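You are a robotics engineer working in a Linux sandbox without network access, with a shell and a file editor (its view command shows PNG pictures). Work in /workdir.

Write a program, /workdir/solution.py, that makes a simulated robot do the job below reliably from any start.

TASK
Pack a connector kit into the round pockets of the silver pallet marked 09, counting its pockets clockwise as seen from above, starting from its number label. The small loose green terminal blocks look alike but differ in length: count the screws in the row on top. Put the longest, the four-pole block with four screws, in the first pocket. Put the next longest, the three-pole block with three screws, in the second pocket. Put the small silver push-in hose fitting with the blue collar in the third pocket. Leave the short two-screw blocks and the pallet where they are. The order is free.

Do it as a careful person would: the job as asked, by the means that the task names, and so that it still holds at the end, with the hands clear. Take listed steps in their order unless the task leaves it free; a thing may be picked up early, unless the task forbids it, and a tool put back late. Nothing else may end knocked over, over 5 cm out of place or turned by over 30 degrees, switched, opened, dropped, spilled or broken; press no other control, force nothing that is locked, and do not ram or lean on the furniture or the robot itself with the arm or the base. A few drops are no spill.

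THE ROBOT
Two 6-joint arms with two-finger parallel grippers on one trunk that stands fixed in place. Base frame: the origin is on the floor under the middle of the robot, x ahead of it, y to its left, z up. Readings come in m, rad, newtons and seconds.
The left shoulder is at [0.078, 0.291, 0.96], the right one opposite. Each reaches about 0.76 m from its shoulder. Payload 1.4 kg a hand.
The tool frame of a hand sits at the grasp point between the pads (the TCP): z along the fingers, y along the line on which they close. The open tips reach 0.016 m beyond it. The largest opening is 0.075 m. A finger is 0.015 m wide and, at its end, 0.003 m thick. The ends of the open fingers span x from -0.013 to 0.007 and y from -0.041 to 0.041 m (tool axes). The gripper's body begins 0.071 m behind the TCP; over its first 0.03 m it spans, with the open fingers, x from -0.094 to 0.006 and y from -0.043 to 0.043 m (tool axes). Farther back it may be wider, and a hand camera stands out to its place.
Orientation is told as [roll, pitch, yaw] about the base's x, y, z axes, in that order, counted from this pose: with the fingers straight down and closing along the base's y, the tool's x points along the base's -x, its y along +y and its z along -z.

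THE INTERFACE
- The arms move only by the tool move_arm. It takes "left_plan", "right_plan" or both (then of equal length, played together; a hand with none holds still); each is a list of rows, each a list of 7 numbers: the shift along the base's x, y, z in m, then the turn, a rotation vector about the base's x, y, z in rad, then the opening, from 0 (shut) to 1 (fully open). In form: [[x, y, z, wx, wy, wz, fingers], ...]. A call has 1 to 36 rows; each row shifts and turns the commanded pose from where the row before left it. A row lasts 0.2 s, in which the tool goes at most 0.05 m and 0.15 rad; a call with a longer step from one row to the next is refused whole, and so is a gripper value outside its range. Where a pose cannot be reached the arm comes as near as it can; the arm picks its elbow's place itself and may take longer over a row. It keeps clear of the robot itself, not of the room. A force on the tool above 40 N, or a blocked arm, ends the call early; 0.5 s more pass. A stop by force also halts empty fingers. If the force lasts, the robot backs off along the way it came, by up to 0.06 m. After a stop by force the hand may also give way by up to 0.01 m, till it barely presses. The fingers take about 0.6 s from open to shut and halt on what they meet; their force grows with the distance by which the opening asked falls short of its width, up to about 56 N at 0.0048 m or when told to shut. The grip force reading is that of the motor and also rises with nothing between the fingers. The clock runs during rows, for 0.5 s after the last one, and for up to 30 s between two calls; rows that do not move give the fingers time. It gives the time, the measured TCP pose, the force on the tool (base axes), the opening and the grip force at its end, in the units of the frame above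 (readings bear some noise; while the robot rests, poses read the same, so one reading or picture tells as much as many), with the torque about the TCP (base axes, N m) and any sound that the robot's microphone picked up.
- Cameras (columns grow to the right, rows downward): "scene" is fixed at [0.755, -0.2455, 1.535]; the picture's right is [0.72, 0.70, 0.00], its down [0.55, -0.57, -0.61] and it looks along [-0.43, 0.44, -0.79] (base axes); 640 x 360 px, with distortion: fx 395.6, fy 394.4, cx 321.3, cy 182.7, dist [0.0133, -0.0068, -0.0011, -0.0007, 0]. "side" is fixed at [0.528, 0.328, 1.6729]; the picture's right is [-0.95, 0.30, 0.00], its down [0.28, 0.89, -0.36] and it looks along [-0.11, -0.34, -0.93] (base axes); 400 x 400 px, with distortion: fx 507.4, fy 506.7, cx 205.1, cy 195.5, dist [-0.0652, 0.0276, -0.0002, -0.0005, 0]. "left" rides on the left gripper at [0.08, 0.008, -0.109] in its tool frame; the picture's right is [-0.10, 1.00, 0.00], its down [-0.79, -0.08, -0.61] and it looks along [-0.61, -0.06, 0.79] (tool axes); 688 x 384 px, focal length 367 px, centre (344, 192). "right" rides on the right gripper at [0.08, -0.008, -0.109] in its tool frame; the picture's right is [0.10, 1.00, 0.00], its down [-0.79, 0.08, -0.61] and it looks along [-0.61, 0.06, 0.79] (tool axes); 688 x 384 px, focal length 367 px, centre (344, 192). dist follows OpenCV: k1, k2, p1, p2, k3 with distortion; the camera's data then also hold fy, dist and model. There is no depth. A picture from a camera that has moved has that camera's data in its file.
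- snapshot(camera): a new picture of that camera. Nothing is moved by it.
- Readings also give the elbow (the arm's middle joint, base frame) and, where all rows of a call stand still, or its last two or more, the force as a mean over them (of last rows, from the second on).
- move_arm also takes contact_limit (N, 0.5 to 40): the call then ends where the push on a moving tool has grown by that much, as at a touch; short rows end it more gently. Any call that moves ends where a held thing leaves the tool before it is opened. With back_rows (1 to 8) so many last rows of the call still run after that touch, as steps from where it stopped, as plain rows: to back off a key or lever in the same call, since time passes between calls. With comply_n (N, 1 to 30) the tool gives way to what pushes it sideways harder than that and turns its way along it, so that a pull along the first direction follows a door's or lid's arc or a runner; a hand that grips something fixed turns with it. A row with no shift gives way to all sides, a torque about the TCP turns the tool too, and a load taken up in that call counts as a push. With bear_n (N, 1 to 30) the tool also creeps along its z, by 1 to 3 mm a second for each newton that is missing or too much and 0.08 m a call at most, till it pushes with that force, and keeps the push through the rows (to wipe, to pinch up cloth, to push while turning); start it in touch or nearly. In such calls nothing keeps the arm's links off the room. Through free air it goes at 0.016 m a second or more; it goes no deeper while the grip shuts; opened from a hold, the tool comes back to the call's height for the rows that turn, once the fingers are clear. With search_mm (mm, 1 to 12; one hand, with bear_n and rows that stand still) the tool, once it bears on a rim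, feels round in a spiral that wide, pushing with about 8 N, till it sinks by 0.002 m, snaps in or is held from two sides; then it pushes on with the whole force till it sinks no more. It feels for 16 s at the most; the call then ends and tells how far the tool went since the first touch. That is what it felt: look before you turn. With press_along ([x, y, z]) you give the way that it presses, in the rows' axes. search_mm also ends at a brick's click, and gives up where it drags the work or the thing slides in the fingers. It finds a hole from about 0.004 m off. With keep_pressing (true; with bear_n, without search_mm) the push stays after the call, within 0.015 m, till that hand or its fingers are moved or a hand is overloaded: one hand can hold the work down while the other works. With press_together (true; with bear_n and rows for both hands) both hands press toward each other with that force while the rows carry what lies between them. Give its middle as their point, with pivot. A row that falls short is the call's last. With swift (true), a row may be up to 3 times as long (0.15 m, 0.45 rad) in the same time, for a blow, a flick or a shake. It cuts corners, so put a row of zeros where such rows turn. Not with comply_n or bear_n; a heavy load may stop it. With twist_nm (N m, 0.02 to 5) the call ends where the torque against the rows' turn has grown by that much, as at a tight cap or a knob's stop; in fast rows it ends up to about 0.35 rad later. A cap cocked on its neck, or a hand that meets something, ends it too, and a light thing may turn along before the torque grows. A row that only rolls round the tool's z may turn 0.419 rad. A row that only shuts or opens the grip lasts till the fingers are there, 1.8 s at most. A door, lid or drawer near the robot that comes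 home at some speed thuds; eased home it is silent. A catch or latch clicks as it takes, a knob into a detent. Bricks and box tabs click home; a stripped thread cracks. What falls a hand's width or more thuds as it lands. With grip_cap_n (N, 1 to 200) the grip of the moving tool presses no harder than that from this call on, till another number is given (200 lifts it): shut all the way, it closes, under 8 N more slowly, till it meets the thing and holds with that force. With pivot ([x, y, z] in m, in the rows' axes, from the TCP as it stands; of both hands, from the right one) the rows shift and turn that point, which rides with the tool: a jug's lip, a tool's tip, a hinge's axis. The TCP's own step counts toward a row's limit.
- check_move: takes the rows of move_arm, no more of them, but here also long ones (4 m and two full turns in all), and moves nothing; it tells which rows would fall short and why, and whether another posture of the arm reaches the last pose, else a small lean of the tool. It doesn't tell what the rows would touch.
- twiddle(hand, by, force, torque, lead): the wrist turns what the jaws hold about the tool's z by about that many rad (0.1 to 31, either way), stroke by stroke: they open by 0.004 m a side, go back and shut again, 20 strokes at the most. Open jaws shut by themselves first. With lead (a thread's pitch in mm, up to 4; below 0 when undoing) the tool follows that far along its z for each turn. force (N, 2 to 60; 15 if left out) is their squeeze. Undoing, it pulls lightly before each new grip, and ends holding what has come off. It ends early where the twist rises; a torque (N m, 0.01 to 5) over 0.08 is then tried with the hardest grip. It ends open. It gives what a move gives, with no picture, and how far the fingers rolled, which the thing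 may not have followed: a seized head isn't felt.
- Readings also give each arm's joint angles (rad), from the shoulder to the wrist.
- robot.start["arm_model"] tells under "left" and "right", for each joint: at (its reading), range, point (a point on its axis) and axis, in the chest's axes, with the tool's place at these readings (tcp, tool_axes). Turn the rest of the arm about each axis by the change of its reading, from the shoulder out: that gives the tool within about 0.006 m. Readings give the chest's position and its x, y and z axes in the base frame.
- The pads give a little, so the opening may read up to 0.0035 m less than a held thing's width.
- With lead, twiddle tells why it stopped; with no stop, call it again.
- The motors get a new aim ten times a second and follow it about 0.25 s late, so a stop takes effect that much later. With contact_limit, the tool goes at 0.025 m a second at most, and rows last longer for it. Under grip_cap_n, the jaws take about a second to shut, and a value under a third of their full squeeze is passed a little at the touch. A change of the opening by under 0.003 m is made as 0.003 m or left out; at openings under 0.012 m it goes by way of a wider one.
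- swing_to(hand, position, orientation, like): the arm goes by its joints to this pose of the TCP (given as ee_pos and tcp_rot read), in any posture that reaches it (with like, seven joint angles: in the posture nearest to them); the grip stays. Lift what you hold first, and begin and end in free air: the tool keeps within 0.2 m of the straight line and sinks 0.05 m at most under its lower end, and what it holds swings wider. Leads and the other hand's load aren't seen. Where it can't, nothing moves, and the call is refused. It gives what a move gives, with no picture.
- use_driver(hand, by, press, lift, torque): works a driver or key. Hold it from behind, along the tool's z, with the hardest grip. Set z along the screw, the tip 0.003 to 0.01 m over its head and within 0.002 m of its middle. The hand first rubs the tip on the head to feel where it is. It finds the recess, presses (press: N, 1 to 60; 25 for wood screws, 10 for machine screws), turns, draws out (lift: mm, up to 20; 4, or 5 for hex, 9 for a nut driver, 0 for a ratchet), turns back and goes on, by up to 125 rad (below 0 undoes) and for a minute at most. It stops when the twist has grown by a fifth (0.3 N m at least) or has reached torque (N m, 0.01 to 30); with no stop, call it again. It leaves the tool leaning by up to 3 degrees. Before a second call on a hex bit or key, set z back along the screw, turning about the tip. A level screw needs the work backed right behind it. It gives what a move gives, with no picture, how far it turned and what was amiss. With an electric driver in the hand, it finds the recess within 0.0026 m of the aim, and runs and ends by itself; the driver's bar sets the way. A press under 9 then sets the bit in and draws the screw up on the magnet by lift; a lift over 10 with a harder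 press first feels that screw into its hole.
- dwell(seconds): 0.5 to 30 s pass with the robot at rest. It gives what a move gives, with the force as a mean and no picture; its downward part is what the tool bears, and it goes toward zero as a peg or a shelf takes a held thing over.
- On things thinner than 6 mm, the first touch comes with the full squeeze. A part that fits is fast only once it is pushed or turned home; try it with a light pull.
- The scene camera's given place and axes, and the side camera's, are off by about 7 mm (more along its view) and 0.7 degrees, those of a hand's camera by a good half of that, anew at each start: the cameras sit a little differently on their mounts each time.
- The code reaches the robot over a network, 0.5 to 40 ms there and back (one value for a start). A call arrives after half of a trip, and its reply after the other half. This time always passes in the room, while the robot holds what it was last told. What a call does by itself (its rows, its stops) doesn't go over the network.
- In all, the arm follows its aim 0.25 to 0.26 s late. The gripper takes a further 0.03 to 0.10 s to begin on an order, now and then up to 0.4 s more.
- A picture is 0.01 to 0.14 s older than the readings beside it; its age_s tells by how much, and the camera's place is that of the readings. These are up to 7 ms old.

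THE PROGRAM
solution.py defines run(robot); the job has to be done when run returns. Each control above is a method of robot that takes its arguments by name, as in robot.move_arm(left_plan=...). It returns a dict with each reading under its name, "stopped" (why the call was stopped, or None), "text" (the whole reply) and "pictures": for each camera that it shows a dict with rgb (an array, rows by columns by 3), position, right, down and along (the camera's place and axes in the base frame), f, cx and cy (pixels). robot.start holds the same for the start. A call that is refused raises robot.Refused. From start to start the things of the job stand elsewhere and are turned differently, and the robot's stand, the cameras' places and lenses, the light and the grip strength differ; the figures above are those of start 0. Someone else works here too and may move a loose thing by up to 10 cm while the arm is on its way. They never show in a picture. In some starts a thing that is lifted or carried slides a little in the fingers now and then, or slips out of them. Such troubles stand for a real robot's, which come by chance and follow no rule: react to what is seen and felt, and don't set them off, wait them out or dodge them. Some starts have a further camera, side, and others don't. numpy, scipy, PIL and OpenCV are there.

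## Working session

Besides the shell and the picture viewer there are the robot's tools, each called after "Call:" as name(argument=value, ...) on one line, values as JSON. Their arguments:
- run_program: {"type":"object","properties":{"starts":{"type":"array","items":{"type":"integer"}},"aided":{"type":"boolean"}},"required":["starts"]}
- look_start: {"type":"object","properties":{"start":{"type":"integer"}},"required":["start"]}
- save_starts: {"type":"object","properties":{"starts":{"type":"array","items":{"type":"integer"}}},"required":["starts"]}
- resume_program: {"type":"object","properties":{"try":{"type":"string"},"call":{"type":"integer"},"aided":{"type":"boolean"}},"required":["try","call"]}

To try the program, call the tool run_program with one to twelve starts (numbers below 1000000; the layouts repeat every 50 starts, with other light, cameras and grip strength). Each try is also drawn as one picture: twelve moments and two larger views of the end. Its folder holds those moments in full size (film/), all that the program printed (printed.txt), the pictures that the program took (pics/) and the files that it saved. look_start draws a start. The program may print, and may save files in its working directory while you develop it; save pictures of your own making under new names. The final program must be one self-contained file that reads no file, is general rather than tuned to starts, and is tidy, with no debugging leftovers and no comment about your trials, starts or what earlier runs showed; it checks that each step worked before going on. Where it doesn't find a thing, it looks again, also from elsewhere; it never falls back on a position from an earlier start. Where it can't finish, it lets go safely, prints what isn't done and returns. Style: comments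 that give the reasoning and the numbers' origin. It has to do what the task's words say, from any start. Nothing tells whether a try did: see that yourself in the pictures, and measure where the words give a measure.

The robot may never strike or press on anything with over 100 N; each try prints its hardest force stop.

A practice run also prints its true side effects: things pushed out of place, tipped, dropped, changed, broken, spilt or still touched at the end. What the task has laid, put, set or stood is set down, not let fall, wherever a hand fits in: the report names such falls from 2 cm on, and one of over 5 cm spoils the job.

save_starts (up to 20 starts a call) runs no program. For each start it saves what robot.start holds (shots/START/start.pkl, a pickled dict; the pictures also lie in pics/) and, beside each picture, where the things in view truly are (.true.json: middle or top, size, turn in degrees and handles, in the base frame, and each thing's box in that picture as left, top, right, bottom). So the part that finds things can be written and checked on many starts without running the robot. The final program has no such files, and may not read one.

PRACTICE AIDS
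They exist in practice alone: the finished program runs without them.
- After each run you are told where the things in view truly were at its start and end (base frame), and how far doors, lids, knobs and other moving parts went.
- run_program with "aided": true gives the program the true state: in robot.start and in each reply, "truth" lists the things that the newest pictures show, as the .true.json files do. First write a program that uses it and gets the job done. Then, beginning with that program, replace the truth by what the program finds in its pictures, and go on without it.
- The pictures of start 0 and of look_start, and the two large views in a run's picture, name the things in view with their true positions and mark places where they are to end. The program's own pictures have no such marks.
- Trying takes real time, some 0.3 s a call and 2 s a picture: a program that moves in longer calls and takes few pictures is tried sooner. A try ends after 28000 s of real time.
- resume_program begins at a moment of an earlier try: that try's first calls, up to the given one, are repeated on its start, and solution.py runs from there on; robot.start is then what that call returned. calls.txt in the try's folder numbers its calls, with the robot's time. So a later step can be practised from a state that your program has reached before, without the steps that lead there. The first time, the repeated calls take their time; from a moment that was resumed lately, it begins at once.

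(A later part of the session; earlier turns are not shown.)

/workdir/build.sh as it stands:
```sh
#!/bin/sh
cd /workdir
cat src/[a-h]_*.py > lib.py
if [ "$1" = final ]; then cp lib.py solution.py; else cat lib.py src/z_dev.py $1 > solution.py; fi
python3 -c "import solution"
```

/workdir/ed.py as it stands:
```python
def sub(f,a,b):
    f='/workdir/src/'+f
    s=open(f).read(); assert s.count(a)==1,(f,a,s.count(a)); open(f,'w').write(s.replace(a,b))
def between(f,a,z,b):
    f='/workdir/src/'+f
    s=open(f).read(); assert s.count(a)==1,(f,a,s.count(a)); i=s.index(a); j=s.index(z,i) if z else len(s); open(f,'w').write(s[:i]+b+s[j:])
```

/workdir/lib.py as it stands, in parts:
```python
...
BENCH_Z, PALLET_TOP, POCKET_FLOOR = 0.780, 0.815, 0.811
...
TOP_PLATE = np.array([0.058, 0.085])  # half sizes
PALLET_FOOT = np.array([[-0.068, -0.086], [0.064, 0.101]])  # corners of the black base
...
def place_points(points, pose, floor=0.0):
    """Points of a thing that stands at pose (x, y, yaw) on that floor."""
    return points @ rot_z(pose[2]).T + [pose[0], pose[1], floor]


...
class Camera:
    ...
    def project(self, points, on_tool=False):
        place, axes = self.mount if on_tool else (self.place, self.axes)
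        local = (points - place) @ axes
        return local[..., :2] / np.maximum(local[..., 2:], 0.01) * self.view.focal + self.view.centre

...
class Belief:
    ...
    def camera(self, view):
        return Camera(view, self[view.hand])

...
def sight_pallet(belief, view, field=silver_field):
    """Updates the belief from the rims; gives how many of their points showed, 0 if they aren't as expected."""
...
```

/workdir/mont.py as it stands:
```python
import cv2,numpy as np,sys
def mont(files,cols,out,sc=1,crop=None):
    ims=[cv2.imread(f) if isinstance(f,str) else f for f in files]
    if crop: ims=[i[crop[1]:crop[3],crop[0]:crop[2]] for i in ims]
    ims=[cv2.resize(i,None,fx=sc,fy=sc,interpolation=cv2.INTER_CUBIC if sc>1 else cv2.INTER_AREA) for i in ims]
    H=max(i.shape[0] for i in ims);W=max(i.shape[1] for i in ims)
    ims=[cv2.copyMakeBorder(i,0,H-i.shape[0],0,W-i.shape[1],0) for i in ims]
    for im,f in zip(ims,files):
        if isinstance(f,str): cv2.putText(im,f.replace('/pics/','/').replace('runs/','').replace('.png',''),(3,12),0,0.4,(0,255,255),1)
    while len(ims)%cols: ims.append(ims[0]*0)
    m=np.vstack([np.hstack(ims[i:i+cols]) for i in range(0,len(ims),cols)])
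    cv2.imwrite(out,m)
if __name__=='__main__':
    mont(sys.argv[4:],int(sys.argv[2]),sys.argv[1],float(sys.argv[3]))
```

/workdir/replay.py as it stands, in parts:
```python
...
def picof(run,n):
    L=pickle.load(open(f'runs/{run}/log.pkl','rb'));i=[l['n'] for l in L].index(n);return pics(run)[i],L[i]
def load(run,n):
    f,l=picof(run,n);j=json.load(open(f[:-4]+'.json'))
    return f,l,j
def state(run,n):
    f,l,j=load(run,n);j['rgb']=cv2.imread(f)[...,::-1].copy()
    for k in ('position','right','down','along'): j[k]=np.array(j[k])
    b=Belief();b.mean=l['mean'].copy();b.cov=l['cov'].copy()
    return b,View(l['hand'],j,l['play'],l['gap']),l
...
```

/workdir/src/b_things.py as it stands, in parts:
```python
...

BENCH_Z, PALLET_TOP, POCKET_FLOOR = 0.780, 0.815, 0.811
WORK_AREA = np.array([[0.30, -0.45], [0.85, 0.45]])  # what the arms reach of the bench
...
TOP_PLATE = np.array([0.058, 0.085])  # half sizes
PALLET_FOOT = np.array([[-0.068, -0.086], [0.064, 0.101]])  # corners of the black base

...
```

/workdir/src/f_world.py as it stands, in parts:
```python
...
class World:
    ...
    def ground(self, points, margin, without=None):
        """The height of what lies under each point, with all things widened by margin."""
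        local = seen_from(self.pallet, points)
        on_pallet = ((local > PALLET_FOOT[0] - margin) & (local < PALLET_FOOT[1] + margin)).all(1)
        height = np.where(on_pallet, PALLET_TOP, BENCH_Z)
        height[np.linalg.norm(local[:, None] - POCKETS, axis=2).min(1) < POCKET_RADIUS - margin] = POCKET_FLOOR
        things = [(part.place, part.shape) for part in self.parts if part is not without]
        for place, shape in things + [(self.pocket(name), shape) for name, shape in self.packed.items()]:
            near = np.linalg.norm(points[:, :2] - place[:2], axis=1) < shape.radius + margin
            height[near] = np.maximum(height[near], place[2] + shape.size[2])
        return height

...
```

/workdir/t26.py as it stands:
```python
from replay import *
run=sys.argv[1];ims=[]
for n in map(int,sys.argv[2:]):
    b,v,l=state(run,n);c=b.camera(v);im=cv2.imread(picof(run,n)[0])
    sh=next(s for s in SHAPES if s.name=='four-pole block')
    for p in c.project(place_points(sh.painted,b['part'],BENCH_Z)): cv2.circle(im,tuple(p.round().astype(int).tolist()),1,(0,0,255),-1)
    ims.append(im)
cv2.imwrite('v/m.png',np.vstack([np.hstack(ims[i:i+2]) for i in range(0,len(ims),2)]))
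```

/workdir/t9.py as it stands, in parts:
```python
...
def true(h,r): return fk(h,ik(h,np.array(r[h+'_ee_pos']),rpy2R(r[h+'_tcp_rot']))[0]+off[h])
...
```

```bash
cd /workdir && grep -n "" runs/018_start19/log.txt | grep -v "pallet\|  app" | cut -c1-200 | sed -n '/thre\[546/,$p' | head -30; echo; grep -n "" runs/018_start33/log.txt | grep -v "pallet\|  app\|RECOV" | cut -c1-200 | sed -n '28,85p'
```

```text
94: 110.5 SNAP 58 left four[686. -60. 787.] thre[546.  29. 787.] push[593.  67. 821.] conv[569. 137. 797.]
95: 110.5  part False s=23.0 e=1.46 n=24 bias=-2.7 thr(598,-29,0°,0,d26) rel [ 5.4  0.1 51.4]
96: 113.1 l to [593.  -28.6 859.   -4.7  41.9   0. ] err [ 0.6 -1.3  2.5  0.   0.3 -0.2]
97: 113.1 RECOVERED
98: 116.6 l to [499.2 154.2 948.3 -17.4  15.    0. ] err [ 0.3  0.3  1.9 -0.1  0.1 -0.1]
99: 117.9 SNAP 62 left four[686. -60. 787.] thre[546.  29. 787.] push[593.  67. 821.] conv[569. 137. 797.]
101: 117.9  seen two(549,37,5°,0,d34) | kept fou?(761,241,-175°,0,d44) two(677,-118,0°,0,d34) fou(691,-46,0°,0,d29)
102: 121.7 l to [669.9 240.8 867.   -4.8  39.    0. ] err [ 2.8  1.1  3.6  0.   0.7 -0.1]
103: 121.7 SNAP 64 left four[686. -60. 787.] thre[546.  29. 787.] push[593.  67. 821.] conv[569. 137. 797.]
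104: 121.7  seen | kept two(677,-118,0°,0,d34) fou(691,-46,0°,0,d29) two(549,37,5°,0,d34)
105: 127.5 l to [ 300.   470.  1000.    34.4   11.5    0. ] err [-0.6 -0.2  1.5 -0.   0.1  0. ]
106: 134.1 r to [608.1 -70.9 871.6  21.9  36.    0. ] err [-0.1  1.   0.1 -0.1 -0.1 -0.1]
107: 134.1 SNAP 67 right four[686. -60. 787.] thre[546.  29. 787.] push[593.  67. 821.] conv[569. 137. 797.]
109: 134.1  seen two(682,-115,0°,0,d23) fou(690,-45,0°,0,d26) | kept two(549,37,5°,0,d34)
110: 141.1 r to [ 300.  -470.  1000.   -34.4   11.5    0. ] err [ 1.5  1.  -1.3  0.1 -0.4  0.1]
111: 147.6 l to [500.7  53.7 896.9 -28.3  15.    0. ] err [-0.8  0.5  0.8  0.1  0.1 -0.2]
112: 147.6 SNAP 70 left four[686. -60. 787.] thre[546.  29. 787.] push[593.  67. 821.] conv[569. 137. 797.]
114: 147.6  seen thr(548,39,0°,0,d26) | kept two(682,-115,0°,0,d23) fou(690,-45,0°,0,d26)
115: 147.6 PLAN 0.012 0.009 thr(548,39,0°,0,d26) ('left', 'right') None
116: 147.6 PLAN 0.006 0.009 thr(548,39,0°,0,d26) ('left', 'right') None
117: 147.6 PLAN 0.006 0.005 thr(548,39,0°,0,d26) ('left', 'right') None
118: 147.6 SLIDE 0.012 0.009 thr(548,39,0°,0,d26) None
119: 147.6 SLIDE 0.006 0.009 thr(548,39,0°,0,d26) None
120: 147.6 SLIDE 0.006 0.005 thr(548,39,0°,0,d26) None
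121: 147.6 PLAN 0.012 0.009 fou(690,-45,0°,0,d26) ('left', 'right') ('right', 'cost 11.5 pitch 54 twist 0', array([525., -30., 780.]))
122: 172.9 l to [ 300.   470.  1000.    34.4   11.5    0. ] err [-0.5  0.2 -0.5 -0.  -0.2 -0. ]
123: 179.6 r to [622.9 -39.1 849.7   2.   42.    0. ] err [ 0.9  0.9  0.1 -0.2 -0.1 -0.3]
124: 179.6 SNAP 73 right four[686. -60. 787.] thre[546.  29. 787.] push[593.  67. 821.] conv[569. 137. 797.]
125: 179.6  seen two(685,-117,0°,0,d23) fou(693,-46,0°,0,d23) | kept thr(548,39,0°,0,d26)
126: 179.6  part True s=1.0 e=0.26 n=24 bias=-0.6 fou(696,-46,-0°,0,d23) rel [ 71.3 -10.8  71.6]

35:  39.9 r to [460.6 133.5 898.4  16.   42.    0. ] err [ 0.3  0.2  1.1 -0.2  0.1 -0.3]
36:  39.9 SNAP 22 right four[636. -60. 787.] thre[546. -40. 787.] push[ 517. -255.  790.] conv[570. 146. 797.]
38:  39.9  seen fou(759,145,100°,0,d44) | kept thr(545,-33,0°,0,d32) fou(636,-52,0°,0,d37) two(626,-122,5°,0,d42) two(778,108,20°,0,d37)
39:  42.8 r to [515.8 118.1 877.7  41.8  42.    0. ] err [-1.1 -1.3  0.4 -0.1 -0.2 -0. ]
40:  42.8 SNAP 24 right four[636. -60. 787.] thre[546. -40. 787.] push[ 517. -255.  790.] conv[570. 146. 797.]
42:  42.8  seen | kept thr(545,-33,0°,0,d32) fou(636,-52,0°,0,d37) two(626,-122,5°,0,d42) two(778,108,20°,0,d37)
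43:  47.6 r to [ 449.5 -156.   966.    19.2    6.     0. ] err [-0.1  0.2  0.3 -0.1  0.   0.2]
44:  47.6 SNAP 26 right four[636. -60. 787.] thre[546. -40. 787.] push[ 517. -255.  790.] conv[570. 146. 797.]
46:  47.6  seen two(626,-124,-5°,0,d38) fit(518,-250,160°,0,d31) | kept thr(545,-33,0°,0,d32) fou(636,-52,0°,0,d37) two(778,108,20°,0,d37)
47:  47.6 PLAN 0.012 0.009 fit(518,-250,160°,0,d31) ('left', 'right') ('right', 'cost 6.1 pitch 20 twist -154', array([480.,  -0., 780.]))
48:  52.2 r to [ 488.4 -234.6  906.4  -13.8    6.     0. ] err [-0.6 -0.1 -3.4  0.  -0.1 -0.3]
49:  52.2 SNAP 28 right four[636. -60. 787.] thre[546. -40. 787.] push[ 517. -255.  790.] conv[570. 146. 797.]
50:  52.2  seen fou(629,-58,0°,0,d35) fit(516,-252,160°,0,d23) | kept thr(545,-33,0°,0,d32) two(778,108,20°,0,d37) two(626,-124,-5°,0,d38)
51:  52.2  part True s=0.4 e=0.07 n=24 bias=0.3 fit(516,-252,160°,0,d23) rel [ 32.1  -9.8 123.5]
52:  55.2 r to [ 505.3 -247.7  862.9   26.1    6.     0. ] err [-1.7  1.2 -4.2  0.1 -0.4  0.1]
53:  55.2 SNAP 30 right four[636. -60. 787.] thre[546. -40. 787.] push[ 517. -255.  790.] conv[570. 146. 797.]
54:  55.2  part True s=0.6 e=0.09 n=24 bias=0.4 fit(516,-251,160°,0,d23) rel [  9.4 -10.4  79. ]
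55:  55.2 PLAN 0.012 0.009 fit(516,-251,160°,0,d23) ['right'] ('right', 'cost 6.1 pitch 20 twist -154', array([480.,  -0., 780.]))
56:  58.6 r gap 30.4 -> 30.0 z 858.5
57:  60.7 r to [ 513.2 -251.6  830.1    6.1   20.     0. ] err [-0.6 -0.7 -1.8 -0.2 -0.4 -0.1]
58:  60.7 SNAP 33 right four[636. -60. 787.] thre[546. -40. 787.] push[ 517. -255.  790.] conv[570. 146. 797.]
59:  60.7  part True s=0.5 e=0.12 n=24 bias=0.0 fit(516,-251,160°,0,d23) rel [ 4.1  0.  48.7]
61:  62.3 SNAP 35 right four[636. -60. 787.] thre[546. -40. 787.] push[ 517. -255.  790.] conv[570. 146. 797.]
62:  62.3  part True s=0.5 e=0.12 n=24 bias=-0.0 fit(516,-251,160°,0,d23) rel [ 1.7 -0.2 45.4]
64:  64.1 SNAP 37 right four[636. -60. 787.] thre[546. -40. 787.] push[ 517. -255.  790.] conv[570. 146. 797.]
65:  64.1  part True s=0.9 e=0.14 n=24 bias=-0.2 fit(516,-251,160°,0,d23) rel [ 1.9 -0.3 34.6]
67:  66.9 r   LOW [ 513.4 -251.6  802.1] err [ 0.1 -0.7  1.1] [-0.3  1.1  0. ]
68:  69.0 r gap 0.0 -> 10.9 z 801.7
69:  70.8 r to [ 511.8 -253.2  815.7    5.6   21.    -0.3] err [-1.  -0.1 -1.4 -0.1 -0.5  0. ]
70:  75.8 r to [477.3  -0.  821.1  -0.   20.    0. ] err [-0.4  0.1  1.1  0.3  0.1  0.1]
74:  81.1 r   LOW [477.3  -0.  803.1] err [0.  0.7 1.4] [ 0.  -0.2 -0.2]
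75:  82.4 r gap 20.4 -> 20.9 z 804.5
76:  85.0 r to [477.4   0.7 832.5   0.   19.8  -0.2] err [-0.  -0.8 -2.1  0.  -0.4 -0.5]
77:  85.0 PLAN 0.012 0.009 fit(480,1,154°,0,d23) ('left', 'right') ('left', 'cost 3.1 pitch 24 twist 171', array([608.9, 214.3, 811. ]))
78:  91.7 r to [ 300.  -470.  1000.   -34.4   11.5    0. ] err [-0.2  0.9 -1.  -0.  -0.3  0. ]
79:  98.4 l to [463.2  -3.  861.7 -15.4  12.    0. ] err [-0.6 -0.4  1.   0.   0.  -0.2]
80:  98.4 SNAP 51 left four[636. -60. 787.] thre[546. -40. 787.] push[486.  -4. 790.] conv[570. 146. 797.]
82:  98.4  seen thr(547,-35,5°,0,d26) fou(638,-54,0°,0,d33) thr?(722,148,175°,0,d41) two(630,-125,0°,0,d35) fit(483,1,75°,0,d20) | kept two(778,108,20°,0,d37)
83:  98.4  part True s=0.3 e=0.11 n=24 bias=0.2 fit(483,1,75°,0,d20) rel [19.4  8.3 83.2]
84: 101.7 l to [468.    8.8 861.7 -55.3  12.    0. ] err [-2.7  2.6  0.5  0.1 -0.7 -0.6]
85: 101.7 SNAP 53 left four[636. -60. 787.] thre[546. -40. 787.] push[486.  -4. 790.] conv[570. 146. 797.]
87: 101.7  part True s=1.4 e=0.16 n=24 bias=0.8 fit(483,0,75°,0,d20) rel [19.7  9.  82.2]
88: 101.7 PLAN 0.012 0.009 fit(483,0,75°,0,d20) ['left'] ('left', 'cost 3.1 pitch 24 twist -111', array([608.5, 214.9, 811. ]))
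89: 105.2 l gap 30.4 -> 30.0 z 859.2
90: 107.3 l to [480.3   2.3 830.1 -35.3  24.    0. ] err [-2.6 -1.4 -2.6 -0.6 -0.4  0.2]
91: 107.3 SNAP 56 left four[636. -60. 787.] thre[546. -40. 787.] push[486.  -4. 790.] conv[570. 146. 797.]
92: 107.3  part True s=2.9 e=0.14 n=24 bias=0.4 fit(482,-0,76°,0,d20) rel [ 5.3  2.2 47.2]
94: 108.9 SNAP 58 left four[636. -60. 787.] thre[546. -40. 787.] push[486.  -4. 790.] conv[570. 146. 797.]
95: 108.9  part True s=1.2 e=0.13 n=24 bias=0.4 fit(482,-0,76°,0,d20) rel [ 2.7  1.2 45.2]
97: 110.8 SNAP 60 left four[636. -60. 787.] thre[546. -40. 787.] push[486.  -4. 790.] conv[570. 146. 797.]
98: 110.8  part True s=0.8 e=0.13 n=24 bias=0.2 fit(482,-1,76°,0,d20) rel [ 0.8  1.  37.7]
100: 113.7 l   LOW [479.4   1.4 802.1] err [ 0.  -0.4 -0.3] [-0.7  1.1  0.2]
101: 115.9 l gap 0.0 -> 11.4 z 800.3
102: 117.6 l to [478.6   2.  814.3 -35.6  25.    0.1] err [-0.6  0.9 -1.4  0.  -0.2  0. ]
103: 123.0 l to [605.1 215.5 850.8  -8.8  24.    0. ] err [-0.4  1.6  0.2  0.2 -0.2  0.3]
104: 123.0 SNAP 66 left four[636. -60. 787.] thre[546. -40. 787.] push[613. 209. 841.] conv[570. 146. 797.]
109: 128.6 l   LOW [605.1 215.6 832.8] err [-0.3  0.6 -1.4] [ 0.2 -0.2  0.2]
110: 129.9 l gap 20.4 -> 20.4 z 831.4
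```

```bash
cd /workdir && grep -n "" runs/018_start33/log.txt | grep -v "pallet\|  app\|RECOV\| to \[\|gap" | cut -c1-200 | awk -F: '$1>112' | sed 's/ thre\[.*//' | head -60; python3 t26.py 018_start19 70 62 67 58
```

```text
113: 135.9 SNAP 75 left four[636. -60. 787.]
115: 135.9  pocket fitting 0.5
116: 135.9  seen | kept two(778,108,20°,0,d37) thr(547,-35,5°,0,d26) fou(638,-54,0°,0,d33) two(630,-125,0°,0,d35)
117: 135.9 PLAN 0.012 0.009 fou(638,-54,0°,0,d33) ('left', 'right') ('right', 'cost 4.8 pitch 40 twist 0', array([533.2, 100.2, 811. ]))
120: 150.5 SNAP 79 right four[636. -60. 787.]
122: 150.5  seen two(628,-123,0°,0,d24) fou(636,-52,0°,0,d24) | kept two(778,108,20°,0,d37) thr(547,-35,5°,0,d26)
123: 150.5  part True s=0.4 e=0.27 n=24 bias=-0.3 fou(637,-52,1°,0,d24) rel [ 76.9  -5.9 102.4]
125: 153.6 SNAP 81 right four[547. -70. 787.]
127: 153.6  part False s=46.9 e=2.63 n=24 bias=-12.4 fou(637,-52,1°,0,d24) rel [40.1 -8.8 70.6]
128: 153.6  seen | kept two(778,108,20°,0,d37) thr(547,-35,5°,0,d26) two(628,-123,0°,0,d24)
132: 159.6 SNAP 84 right four[547. -70. 787.]
134: 159.6  seen | kept two(778,108,20°,0,d37) thr(547,-35,5°,0,d26) two(628,-123,0°,0,d24)
136: 162.8 SNAP 86 right four[547. -70. 787.]
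138: 162.8  seen fou(546,-64,-5°,0,d24) thr(545,-34,0°,0,d24) two(625,-122,0°,0,d29) | kept two(778,108,20°,0,d37)
139: 162.8 PLAN 0.012 0.009 fou(546,-64,-5°,0,d24) ('left', 'right') ('right', 'cost 8.7 pitch 38 twist 90', array([532.9,  99.5, 811. ]))
141: 165.8 SNAP 88 right four[547. -70. 787.]
143: 165.8  seen fou(545,-64,-5°,0,d19) thr(544,-35,0°,0,d20) | kept two(778,108,20°,0,d37) two(625,-122,0°,0,d29)
144: 165.8  part True s=0.4 e=0.26 n=24 bias=-0.3 fou(546,-64,-4°,0,d19) rel [23.8 -7.6 74.8]
146: 169.0 SNAP 90 right four[547. -70. 787.]
148: 169.0  part True s=1.3 e=0.53 n=24 bias=0.6 fou(546,-64,-4°,0,d19) rel [25.4 -9.  75.1]
149: 169.0 PLAN 0.012 0.009 fou(546,-64,-4°,0,d19) ['right'] ('right', 'cost 8.7 pitch 38 twist 90', array([533. ,  99.6, 811. ]))
152: 175.6 SNAP 93 right four[547. -70. 787.]
153: 175.6  part False s=6.5 e=1.52 n=24 bias=4.5 fou(546,-64,-4°,0,d19) rel [ 5.3 -0.2 51.4]
157: 183.5 SNAP 97 right four[547. -70. 787.]
159: 183.5  seen | kept two(778,108,20°,0,d37) two(625,-122,0°,0,d29) fou(546,-64,-4°,0,d19) thr(544,-35,0°,0,d20)
160: 183.5 PLAN 0.012 0.009 fou(546,-64,-4°,0,d19) ('left', 'right') ('right', 'cost 9.3 pitch 38 twist 80', array([532.9,  99.4, 811. ]))
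162: 188.0 SNAP 99 right four[547. -70. 787.]
164: 188.0  seen fou(545,-64,-5°,0,d19) thr(543,-35,0°,0,d20) | kept two(778,108,20°,0,d37) two(625,-122,0°,0,d29)
165: 188.0  part True s=0.5 e=0.25 n=24 bias=-0.4 fou(545,-64,-4°,0,d19) rel [21.9 -8.7 78.5]
167: 191.2 SNAP 101 right four[547. -70. 787.]
169: 191.2  part True s=1.6 e=0.69 n=24 bias=1.0 fou(545,-64,-5°,0,d19) rel [26.4 -9.6 73.2]
170: 191.2 PLAN 0.012 0.009 fou(545,-64,-5°,0,d19) ['right'] ('right', 'cost 9.3 pitch 38 twist 80', array([532.9,  99.5, 811. ]))
173: 197.1 SNAP 104 right four[547. -70. 787.]
174: 197.1  part False s=10.1 e=2.61 n=24 bias=6.9 fou(545,-64,-5°,0,d19) rel [ 4.3  2.  51.3]
178: 205.1 SNAP 108 right four[547. -70. 787.]
180: 205.1  seen | kept two(778,108,20°,0,d37) two(625,-122,0°,0,d29) fou(545,-64,-5°,0,d19) thr(543,-35,0°,0,d20)
181: 205.1 PLAN 0.012 0.009 fou(545,-64,-5°,0,d19) ('left', 'right') ('right', 'cost 9.4 pitch 38 twist 100', array([532.9,  99.4, 811. ]))
183: 209.7 SNAP 110 right four[547. -70. 787.]
185: 209.7  seen fou(545,-65,-5°,0,d19) thr(543,-36,0°,0,d20) fit?(592,117,0°,35,d28) | kept two(778,108,20°,0,d37) two(625,-122,0°,0,d29)
186: 209.7  part True s=0.5 e=0.25 n=24 bias=-0.4 fou(545,-65,-4°,0,d19) rel [22.  -9.8 79.4]
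188: 213.1 SNAP 112 right four[547. -70. 787.]
190: 213.1  part True s=0.9 e=0.29 n=24 bias=0.5 fou(545,-65,-4°,0,d19) rel [19.3 -8.  79.6]
191: 213.1 PLAN 0.012 0.009 fou(545,-65,-4°,0,d19) ['right'] ('right', 'cost 9.4 pitch 38 twist 100', array([532.9,  99.5, 811. ]))
194: 219.7 SNAP 115 right four[547. -70. 787.]
195: 219.7  part False s=8.7 e=2.08 n=24 bias=6.0 fou(545,-65,-4°,0,d19) rel [ 4.6 -1.1 51.8]
199: 228.9 SNAP 119 right four[547. -70. 787.]
201: 228.9  seen | kept two(778,108,20°,0,d37) two(625,-122,0°,0,d29) fou(545,-65,-4°,0,d19) thr(543,-36,0°,0,d20)
202: 228.9 PLAN 0.012 0.009 fou(545,-65,-4°,0,d19) ('left', 'right') ('right', 'cost 9.5 pitch 42 twist 85', array([532.9,  99.4, 811. ]))
204: 233.4 SNAP 121 right four[547. -70. 787.]
206: 233.4  seen fou(545,-65,-5°,0,d20) thr(544,-35,0°,0,d20) | kept two(778,108,20°,0,d37) two(625,-122,0°,0,d29)
207: 233.4  part True s=0.4 e=0.28 n=24 bias=-0.3 fou(545,-64,-5°,0,d20) rel [23.9 -9.3 79.4]
209: 236.6 SNAP 123 right four[547. -70. 787.]
211: 236.6  part True s=1.1 e=0.58 n=24 bias=0.7 fou(545,-64,-4°,0,d20) rel [25.7 -9.3 77.9]
212: 236.6 PLAN 0.012 0.009 fou(545,-64,-4°,0,d20) ['right'] ('right', 'cost 9.5 pitch 42 twist 85', array([532.4,  98.5, 811. ]))
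215: 242.8 SNAP 126 right four[547. -70. 787.]
216: 242.8  part False s=7.0 e=1.52 n=24 bias=4.8 fou(545,-64,-4°,0,d20) rel [ 5.7 -0.6 49.8]
220: 251.3 SNAP 130 right four[547. -70. 787.]
222: 251.3  seen | kept two(778,108,20°,0,d37) two(625,-122,0°,0,d29) fou(545,-64,-4°,0,d20) thr(544,-35,0°,0,d20)
223: 251.3 PLAN 0.012 0.009 fou(545,-64,-4°,0,d20) ('left', 'right') ('right', 'cost 9.6 pitch 42 twist 95', array([532.4,  98.6, 811. ]))
225: 255.9 SNAP 132 right four[547. -70. 787.]
```

View /workdir/v/m.png

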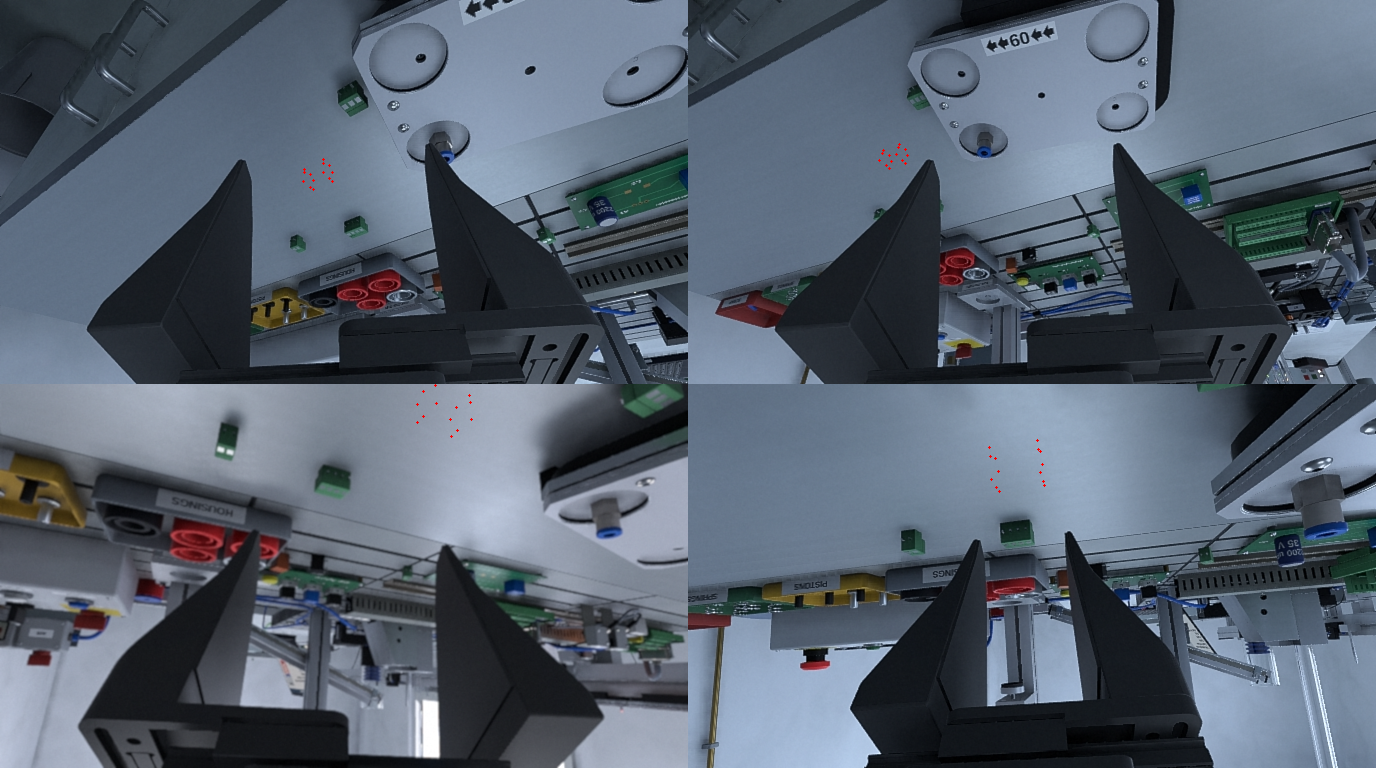

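```bash
cd /workdir && python3 - <<'E'
import json
for t in json.load(open('shots/19/pics/000_scene.true.json'))['things']:
    if 'pallet' in t['name'] or 'pole' in t['name'] or 'push' in t['name']: print(t)
E
cat > t39.py <<'E'
from replay import *
ims=[]
def boxlines(im,c,pal,lo,hi,z0,z1,col):
    P=np.array([[lo[0],lo[1]],[hi[0],lo[1]],[hi[0],hi[1]],[lo[0],hi[1]]])
    for z in (z0,z1):
        px=(c.project(place_points(np.c_[P,np.zeros(4)],pal,z))+.25)*2
        cv2.polylines(im,[px.round().clip(-9999,9999).astype(np.int32)],True,col,1)
for a in sys.argv[1:]:
    run,n=a.split(':');n=int(n)
    b,v,l=state(run,n);sight_pallet(b,v);c=b.camera(v);im=cv2.resize(cv2.imread(picof(run,n)[0]),None,fx=2,fy=2,interpolation=cv2.INTER_CUBIC)
    im=np.uint8(255*(im/255.)**.6)
    boxlines(im,c,b['pallet'],*PALLET_FOOT,BENCH_Z,BENCH_Z,(0,0,255))
    boxlines(im,c,b['pallet'],*(-PALLET_FOOT[::-1]),BENCH_Z,BENCH_Z,(0,255,255))
    boxlines(im,c,b['pallet'],-TOP_PLATE,TOP_PLATE,PALLET_TOP,PALLET_TOP,(0,255,0))
    x=int(np.clip(c.project(np.r_[b['pallet'][:2],.8])[0]*2-450,0,1376-900));ims.append(im[:520,x:x+900])
cv2.imwrite('v/m.png',np.vstack([np.hstack(ims[i:i+2]) for i in range(0,len(ims),2)]))
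E
for r in 018_start31 018_start33 018_start38 018_start32; do grep SNAP runs/$r/log.txt | awk '{printf "%s ", $3}' | cut -c1-60; echo; done; python3 t39.py 018_start19:62 018_start33:22 018_start31:12 018_start38:12 018_start32:12 018_start33:10
```

```text
{'name': 'four-pole terminal block', 'centre': [0.686, -0.06, 0.787], 'size': [0.02, 0.014, 0.018], 'yaw': -90.0, 'tilt': 90, 'foot_top_z': [0.78, 0.794], 'box': [401, 255, 413, 267]}
{'name': 'front right pocket of pallet nine', 'top': [0.546, 0.195, 0.811], 'size': [0.042, 0.042], 'yaw': 170.0}
{'name': 'three-pole terminal block', 'centre': [0.596, -0.04, 0.787], 'size': [0.015, 0.014, 0.018], 'yaw': -90.0, 'tilt': 90, 'foot_top_z': [0.78, 0.794], 'box': [358, 253, 369, 263]}
{'name': 'front left pocket of pallet nine', 'top': [0.615, 0.182, 0.811], 'size': [0.042, 0.042], 'yaw': 170.0}
{'name': 'push-in fitting', 'centre': [0.573, -0.187, 0.79], 'size': [0.012, 0.014, 0.02], 'yaw': -93.0, 'tilt': 0, 'foot_top_z': [0.78, 0.799], 'box': [362, 309, 370, 320]}
{'name': 'rear left pocket of pallet nine', 'top': [0.594, 0.065, 0.811], 'size': [0.042, 0.042], 'yaw': 170.0}
{'name': 'conveyor pallet', 'centre': [0.569, 0.137, 0.797], 'size': [0.132, 0.186, 0.035], 'yaw': 170.0, 'tilt': 0, 'foot_top_z': [0.78, 0.815], 'box': [310, 176, 366, 230]}
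5 7 9 11 13 15 19 21 23 25 29 31 34 36 38 44 53 55 57 60 62 

5 7 9 11 13 15 18 20 22 24 26 28 30 33 35 37 51 53 56 58 60 

5 7 9 11 13 15 18 20 22 24 26 28 30 32 35 37 39 53 55 58 60 

5 7 9 11 13 15 19 21 23 25 27 29 32 34 36 39 42 44 46 49 51 
Traceback (most recent call last):
  File "/workdir/t39.py", line 10, in <module>
    b,v,l=state(run,n);sight_pallet(b,v);c=b.camera(v);im=cv2.resize(cv2.imread(picof(run,n)[0]),None,fx=2,fy=2,interpolation=cv2.INTER_CUBIC)
          ~~~~~^^^^^^^
  File "/workdir/replay.py", line 25, in state
    f,l,j=load(run,n);j['rgb']=cv2.imread(f)[...,::-1].copy()
          ~~~~^^^^^^^
  File "/workdir/replay.py", line 22, in load
    f,l=picof(run,n);j=json.load(open(f[:-4]+'.json'))
        ~~~~~^^^^^^^
  File "/workdir/replay.py", line 20, in picof
    L=pickle.load(open(f'runs/{run}/log.pkl','rb'));i=[l['n'] for l in L].index(n);return pics(run)[i],L[i]
                                                      ~~~~~~~~~~~~~~~~~~~~~~~~~^^^
ValueError: 12 is not in list
```

View /workdir/v/m.png

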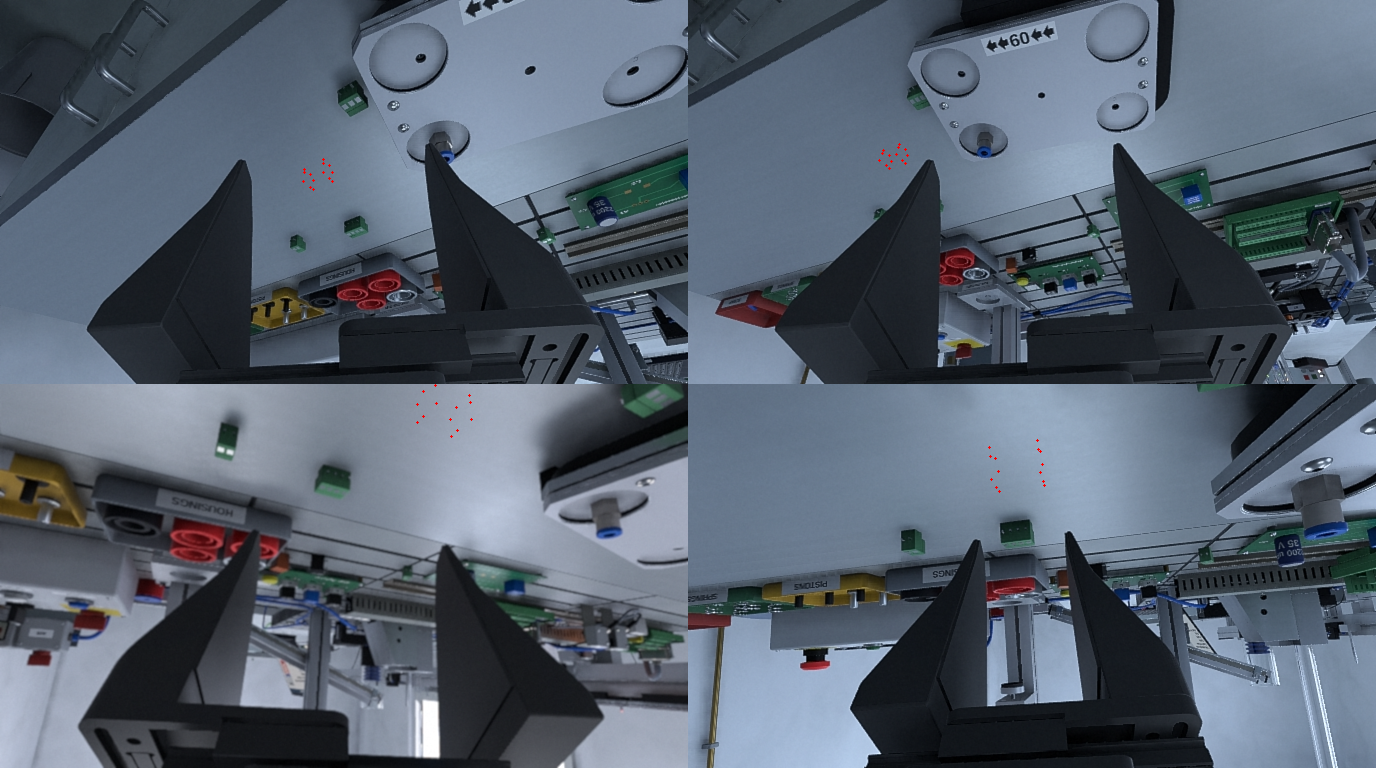

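```bash
cd /workdir && python3 t39.py 018_start19:62 018_start33:22 018_start31:13 018_start38:13 018_start32:23 018_start33:11
```

```text
(no output)
```

View /workdir/v/m.png

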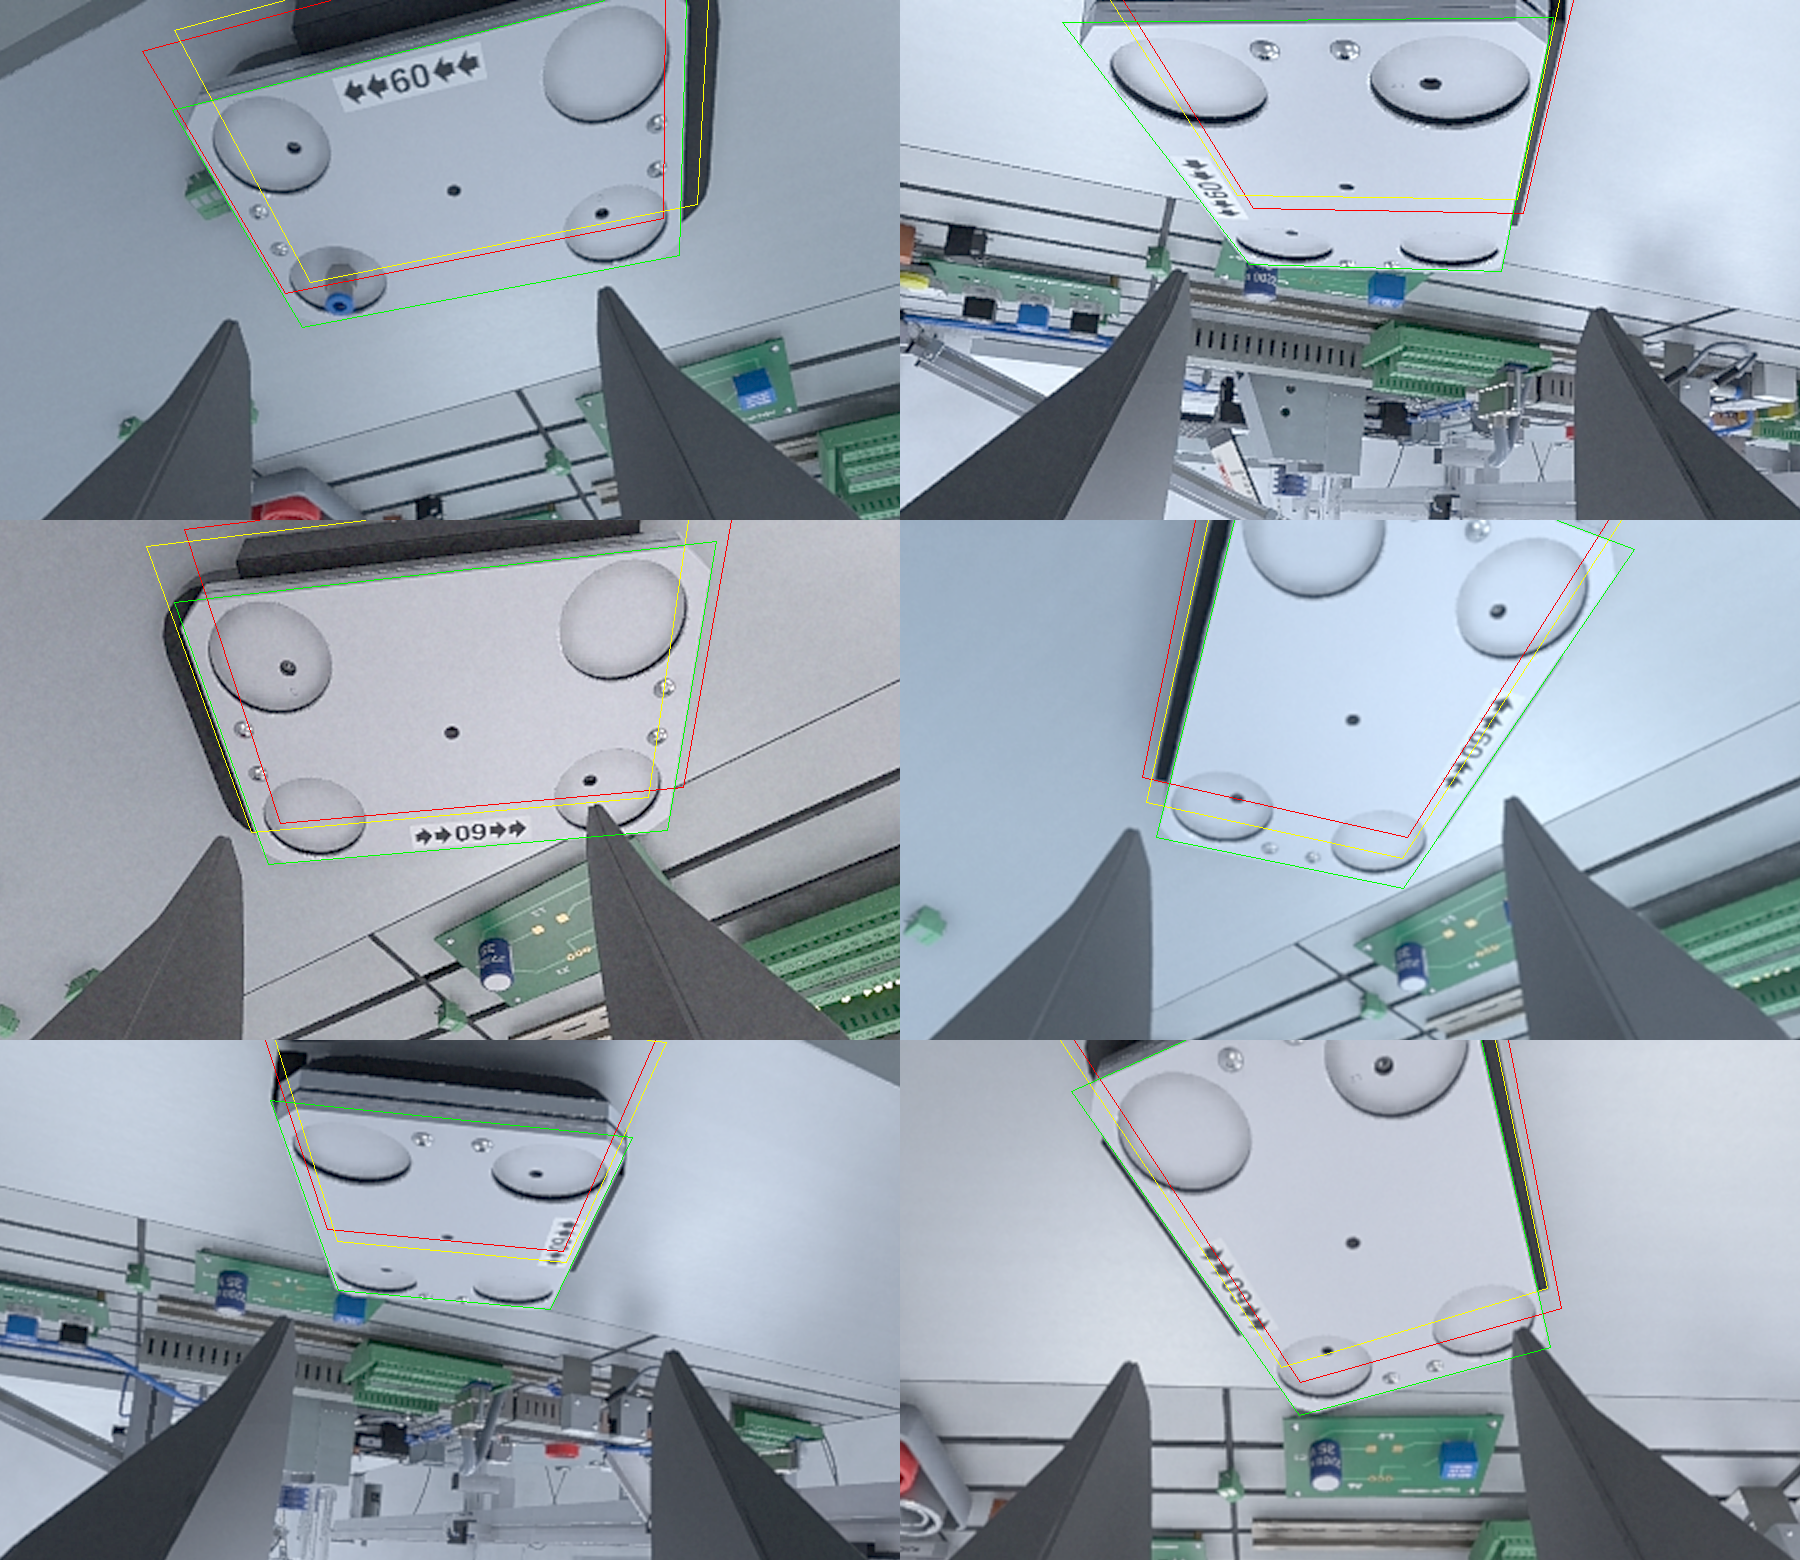

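```bash
cd /workdir && python3 - <<'E'
from ed import *
sub('b_things.py','''PALLET_FOOT = np.array([[-0.068, -0.086], [0.064, 0.101]])  # corners of the black base''','''PALLET_BASE = np.array([[-0.064, -0.101], [0.068, 0.086]])  # corners of the black base''')
sub('b_things.py','''BENCH_Z, PALLET_TOP, POCKET_FLOOR = 0.780, 0.815, 0.811''','''BENCH_Z, BASE_TOP, PALLET_TOP, POCKET_FLOOR = 0.780, 0.802, 0.815, 0.811''')
sub('f_world.py','''        on_pallet = ((local > PALLET_FOOT[0] - margin) & (local < PALLET_FOOT[1] + margin)).all(1)
        height = np.where(on_pallet, PALLET_TOP, BENCH_Z)
''','''        height = np.full(len(points), BENCH_Z)
        height[((local > PALLET_BASE[0] - margin) & (local < PALLET_BASE[1] + margin)).all(1)] = BASE_TOP
        height[(abs(local) < TOP_PLATE + margin).all(1)] = PALLET_TOP
''')
s=open('t39.py').read()
s=s.replace("*PALLET_FOOT,BENCH_Z,BENCH_Z,(0,0,255)","*PALLET_BASE,.795,.795,(0,0,255)").replace("*(-PALLET_FOOT[::-1]),BENCH_Z,BENCH_Z","*PALLET_BASE,.805,.805").replace("im[:520,x:x+900]","im[:400,x:x+900]")
open('t39.py','w').write(s)
E
./build.sh; python3 t39.py 018_start19:62 018_start31:13 018_start32:23 018_start33:11
```

```text
(no output)
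```

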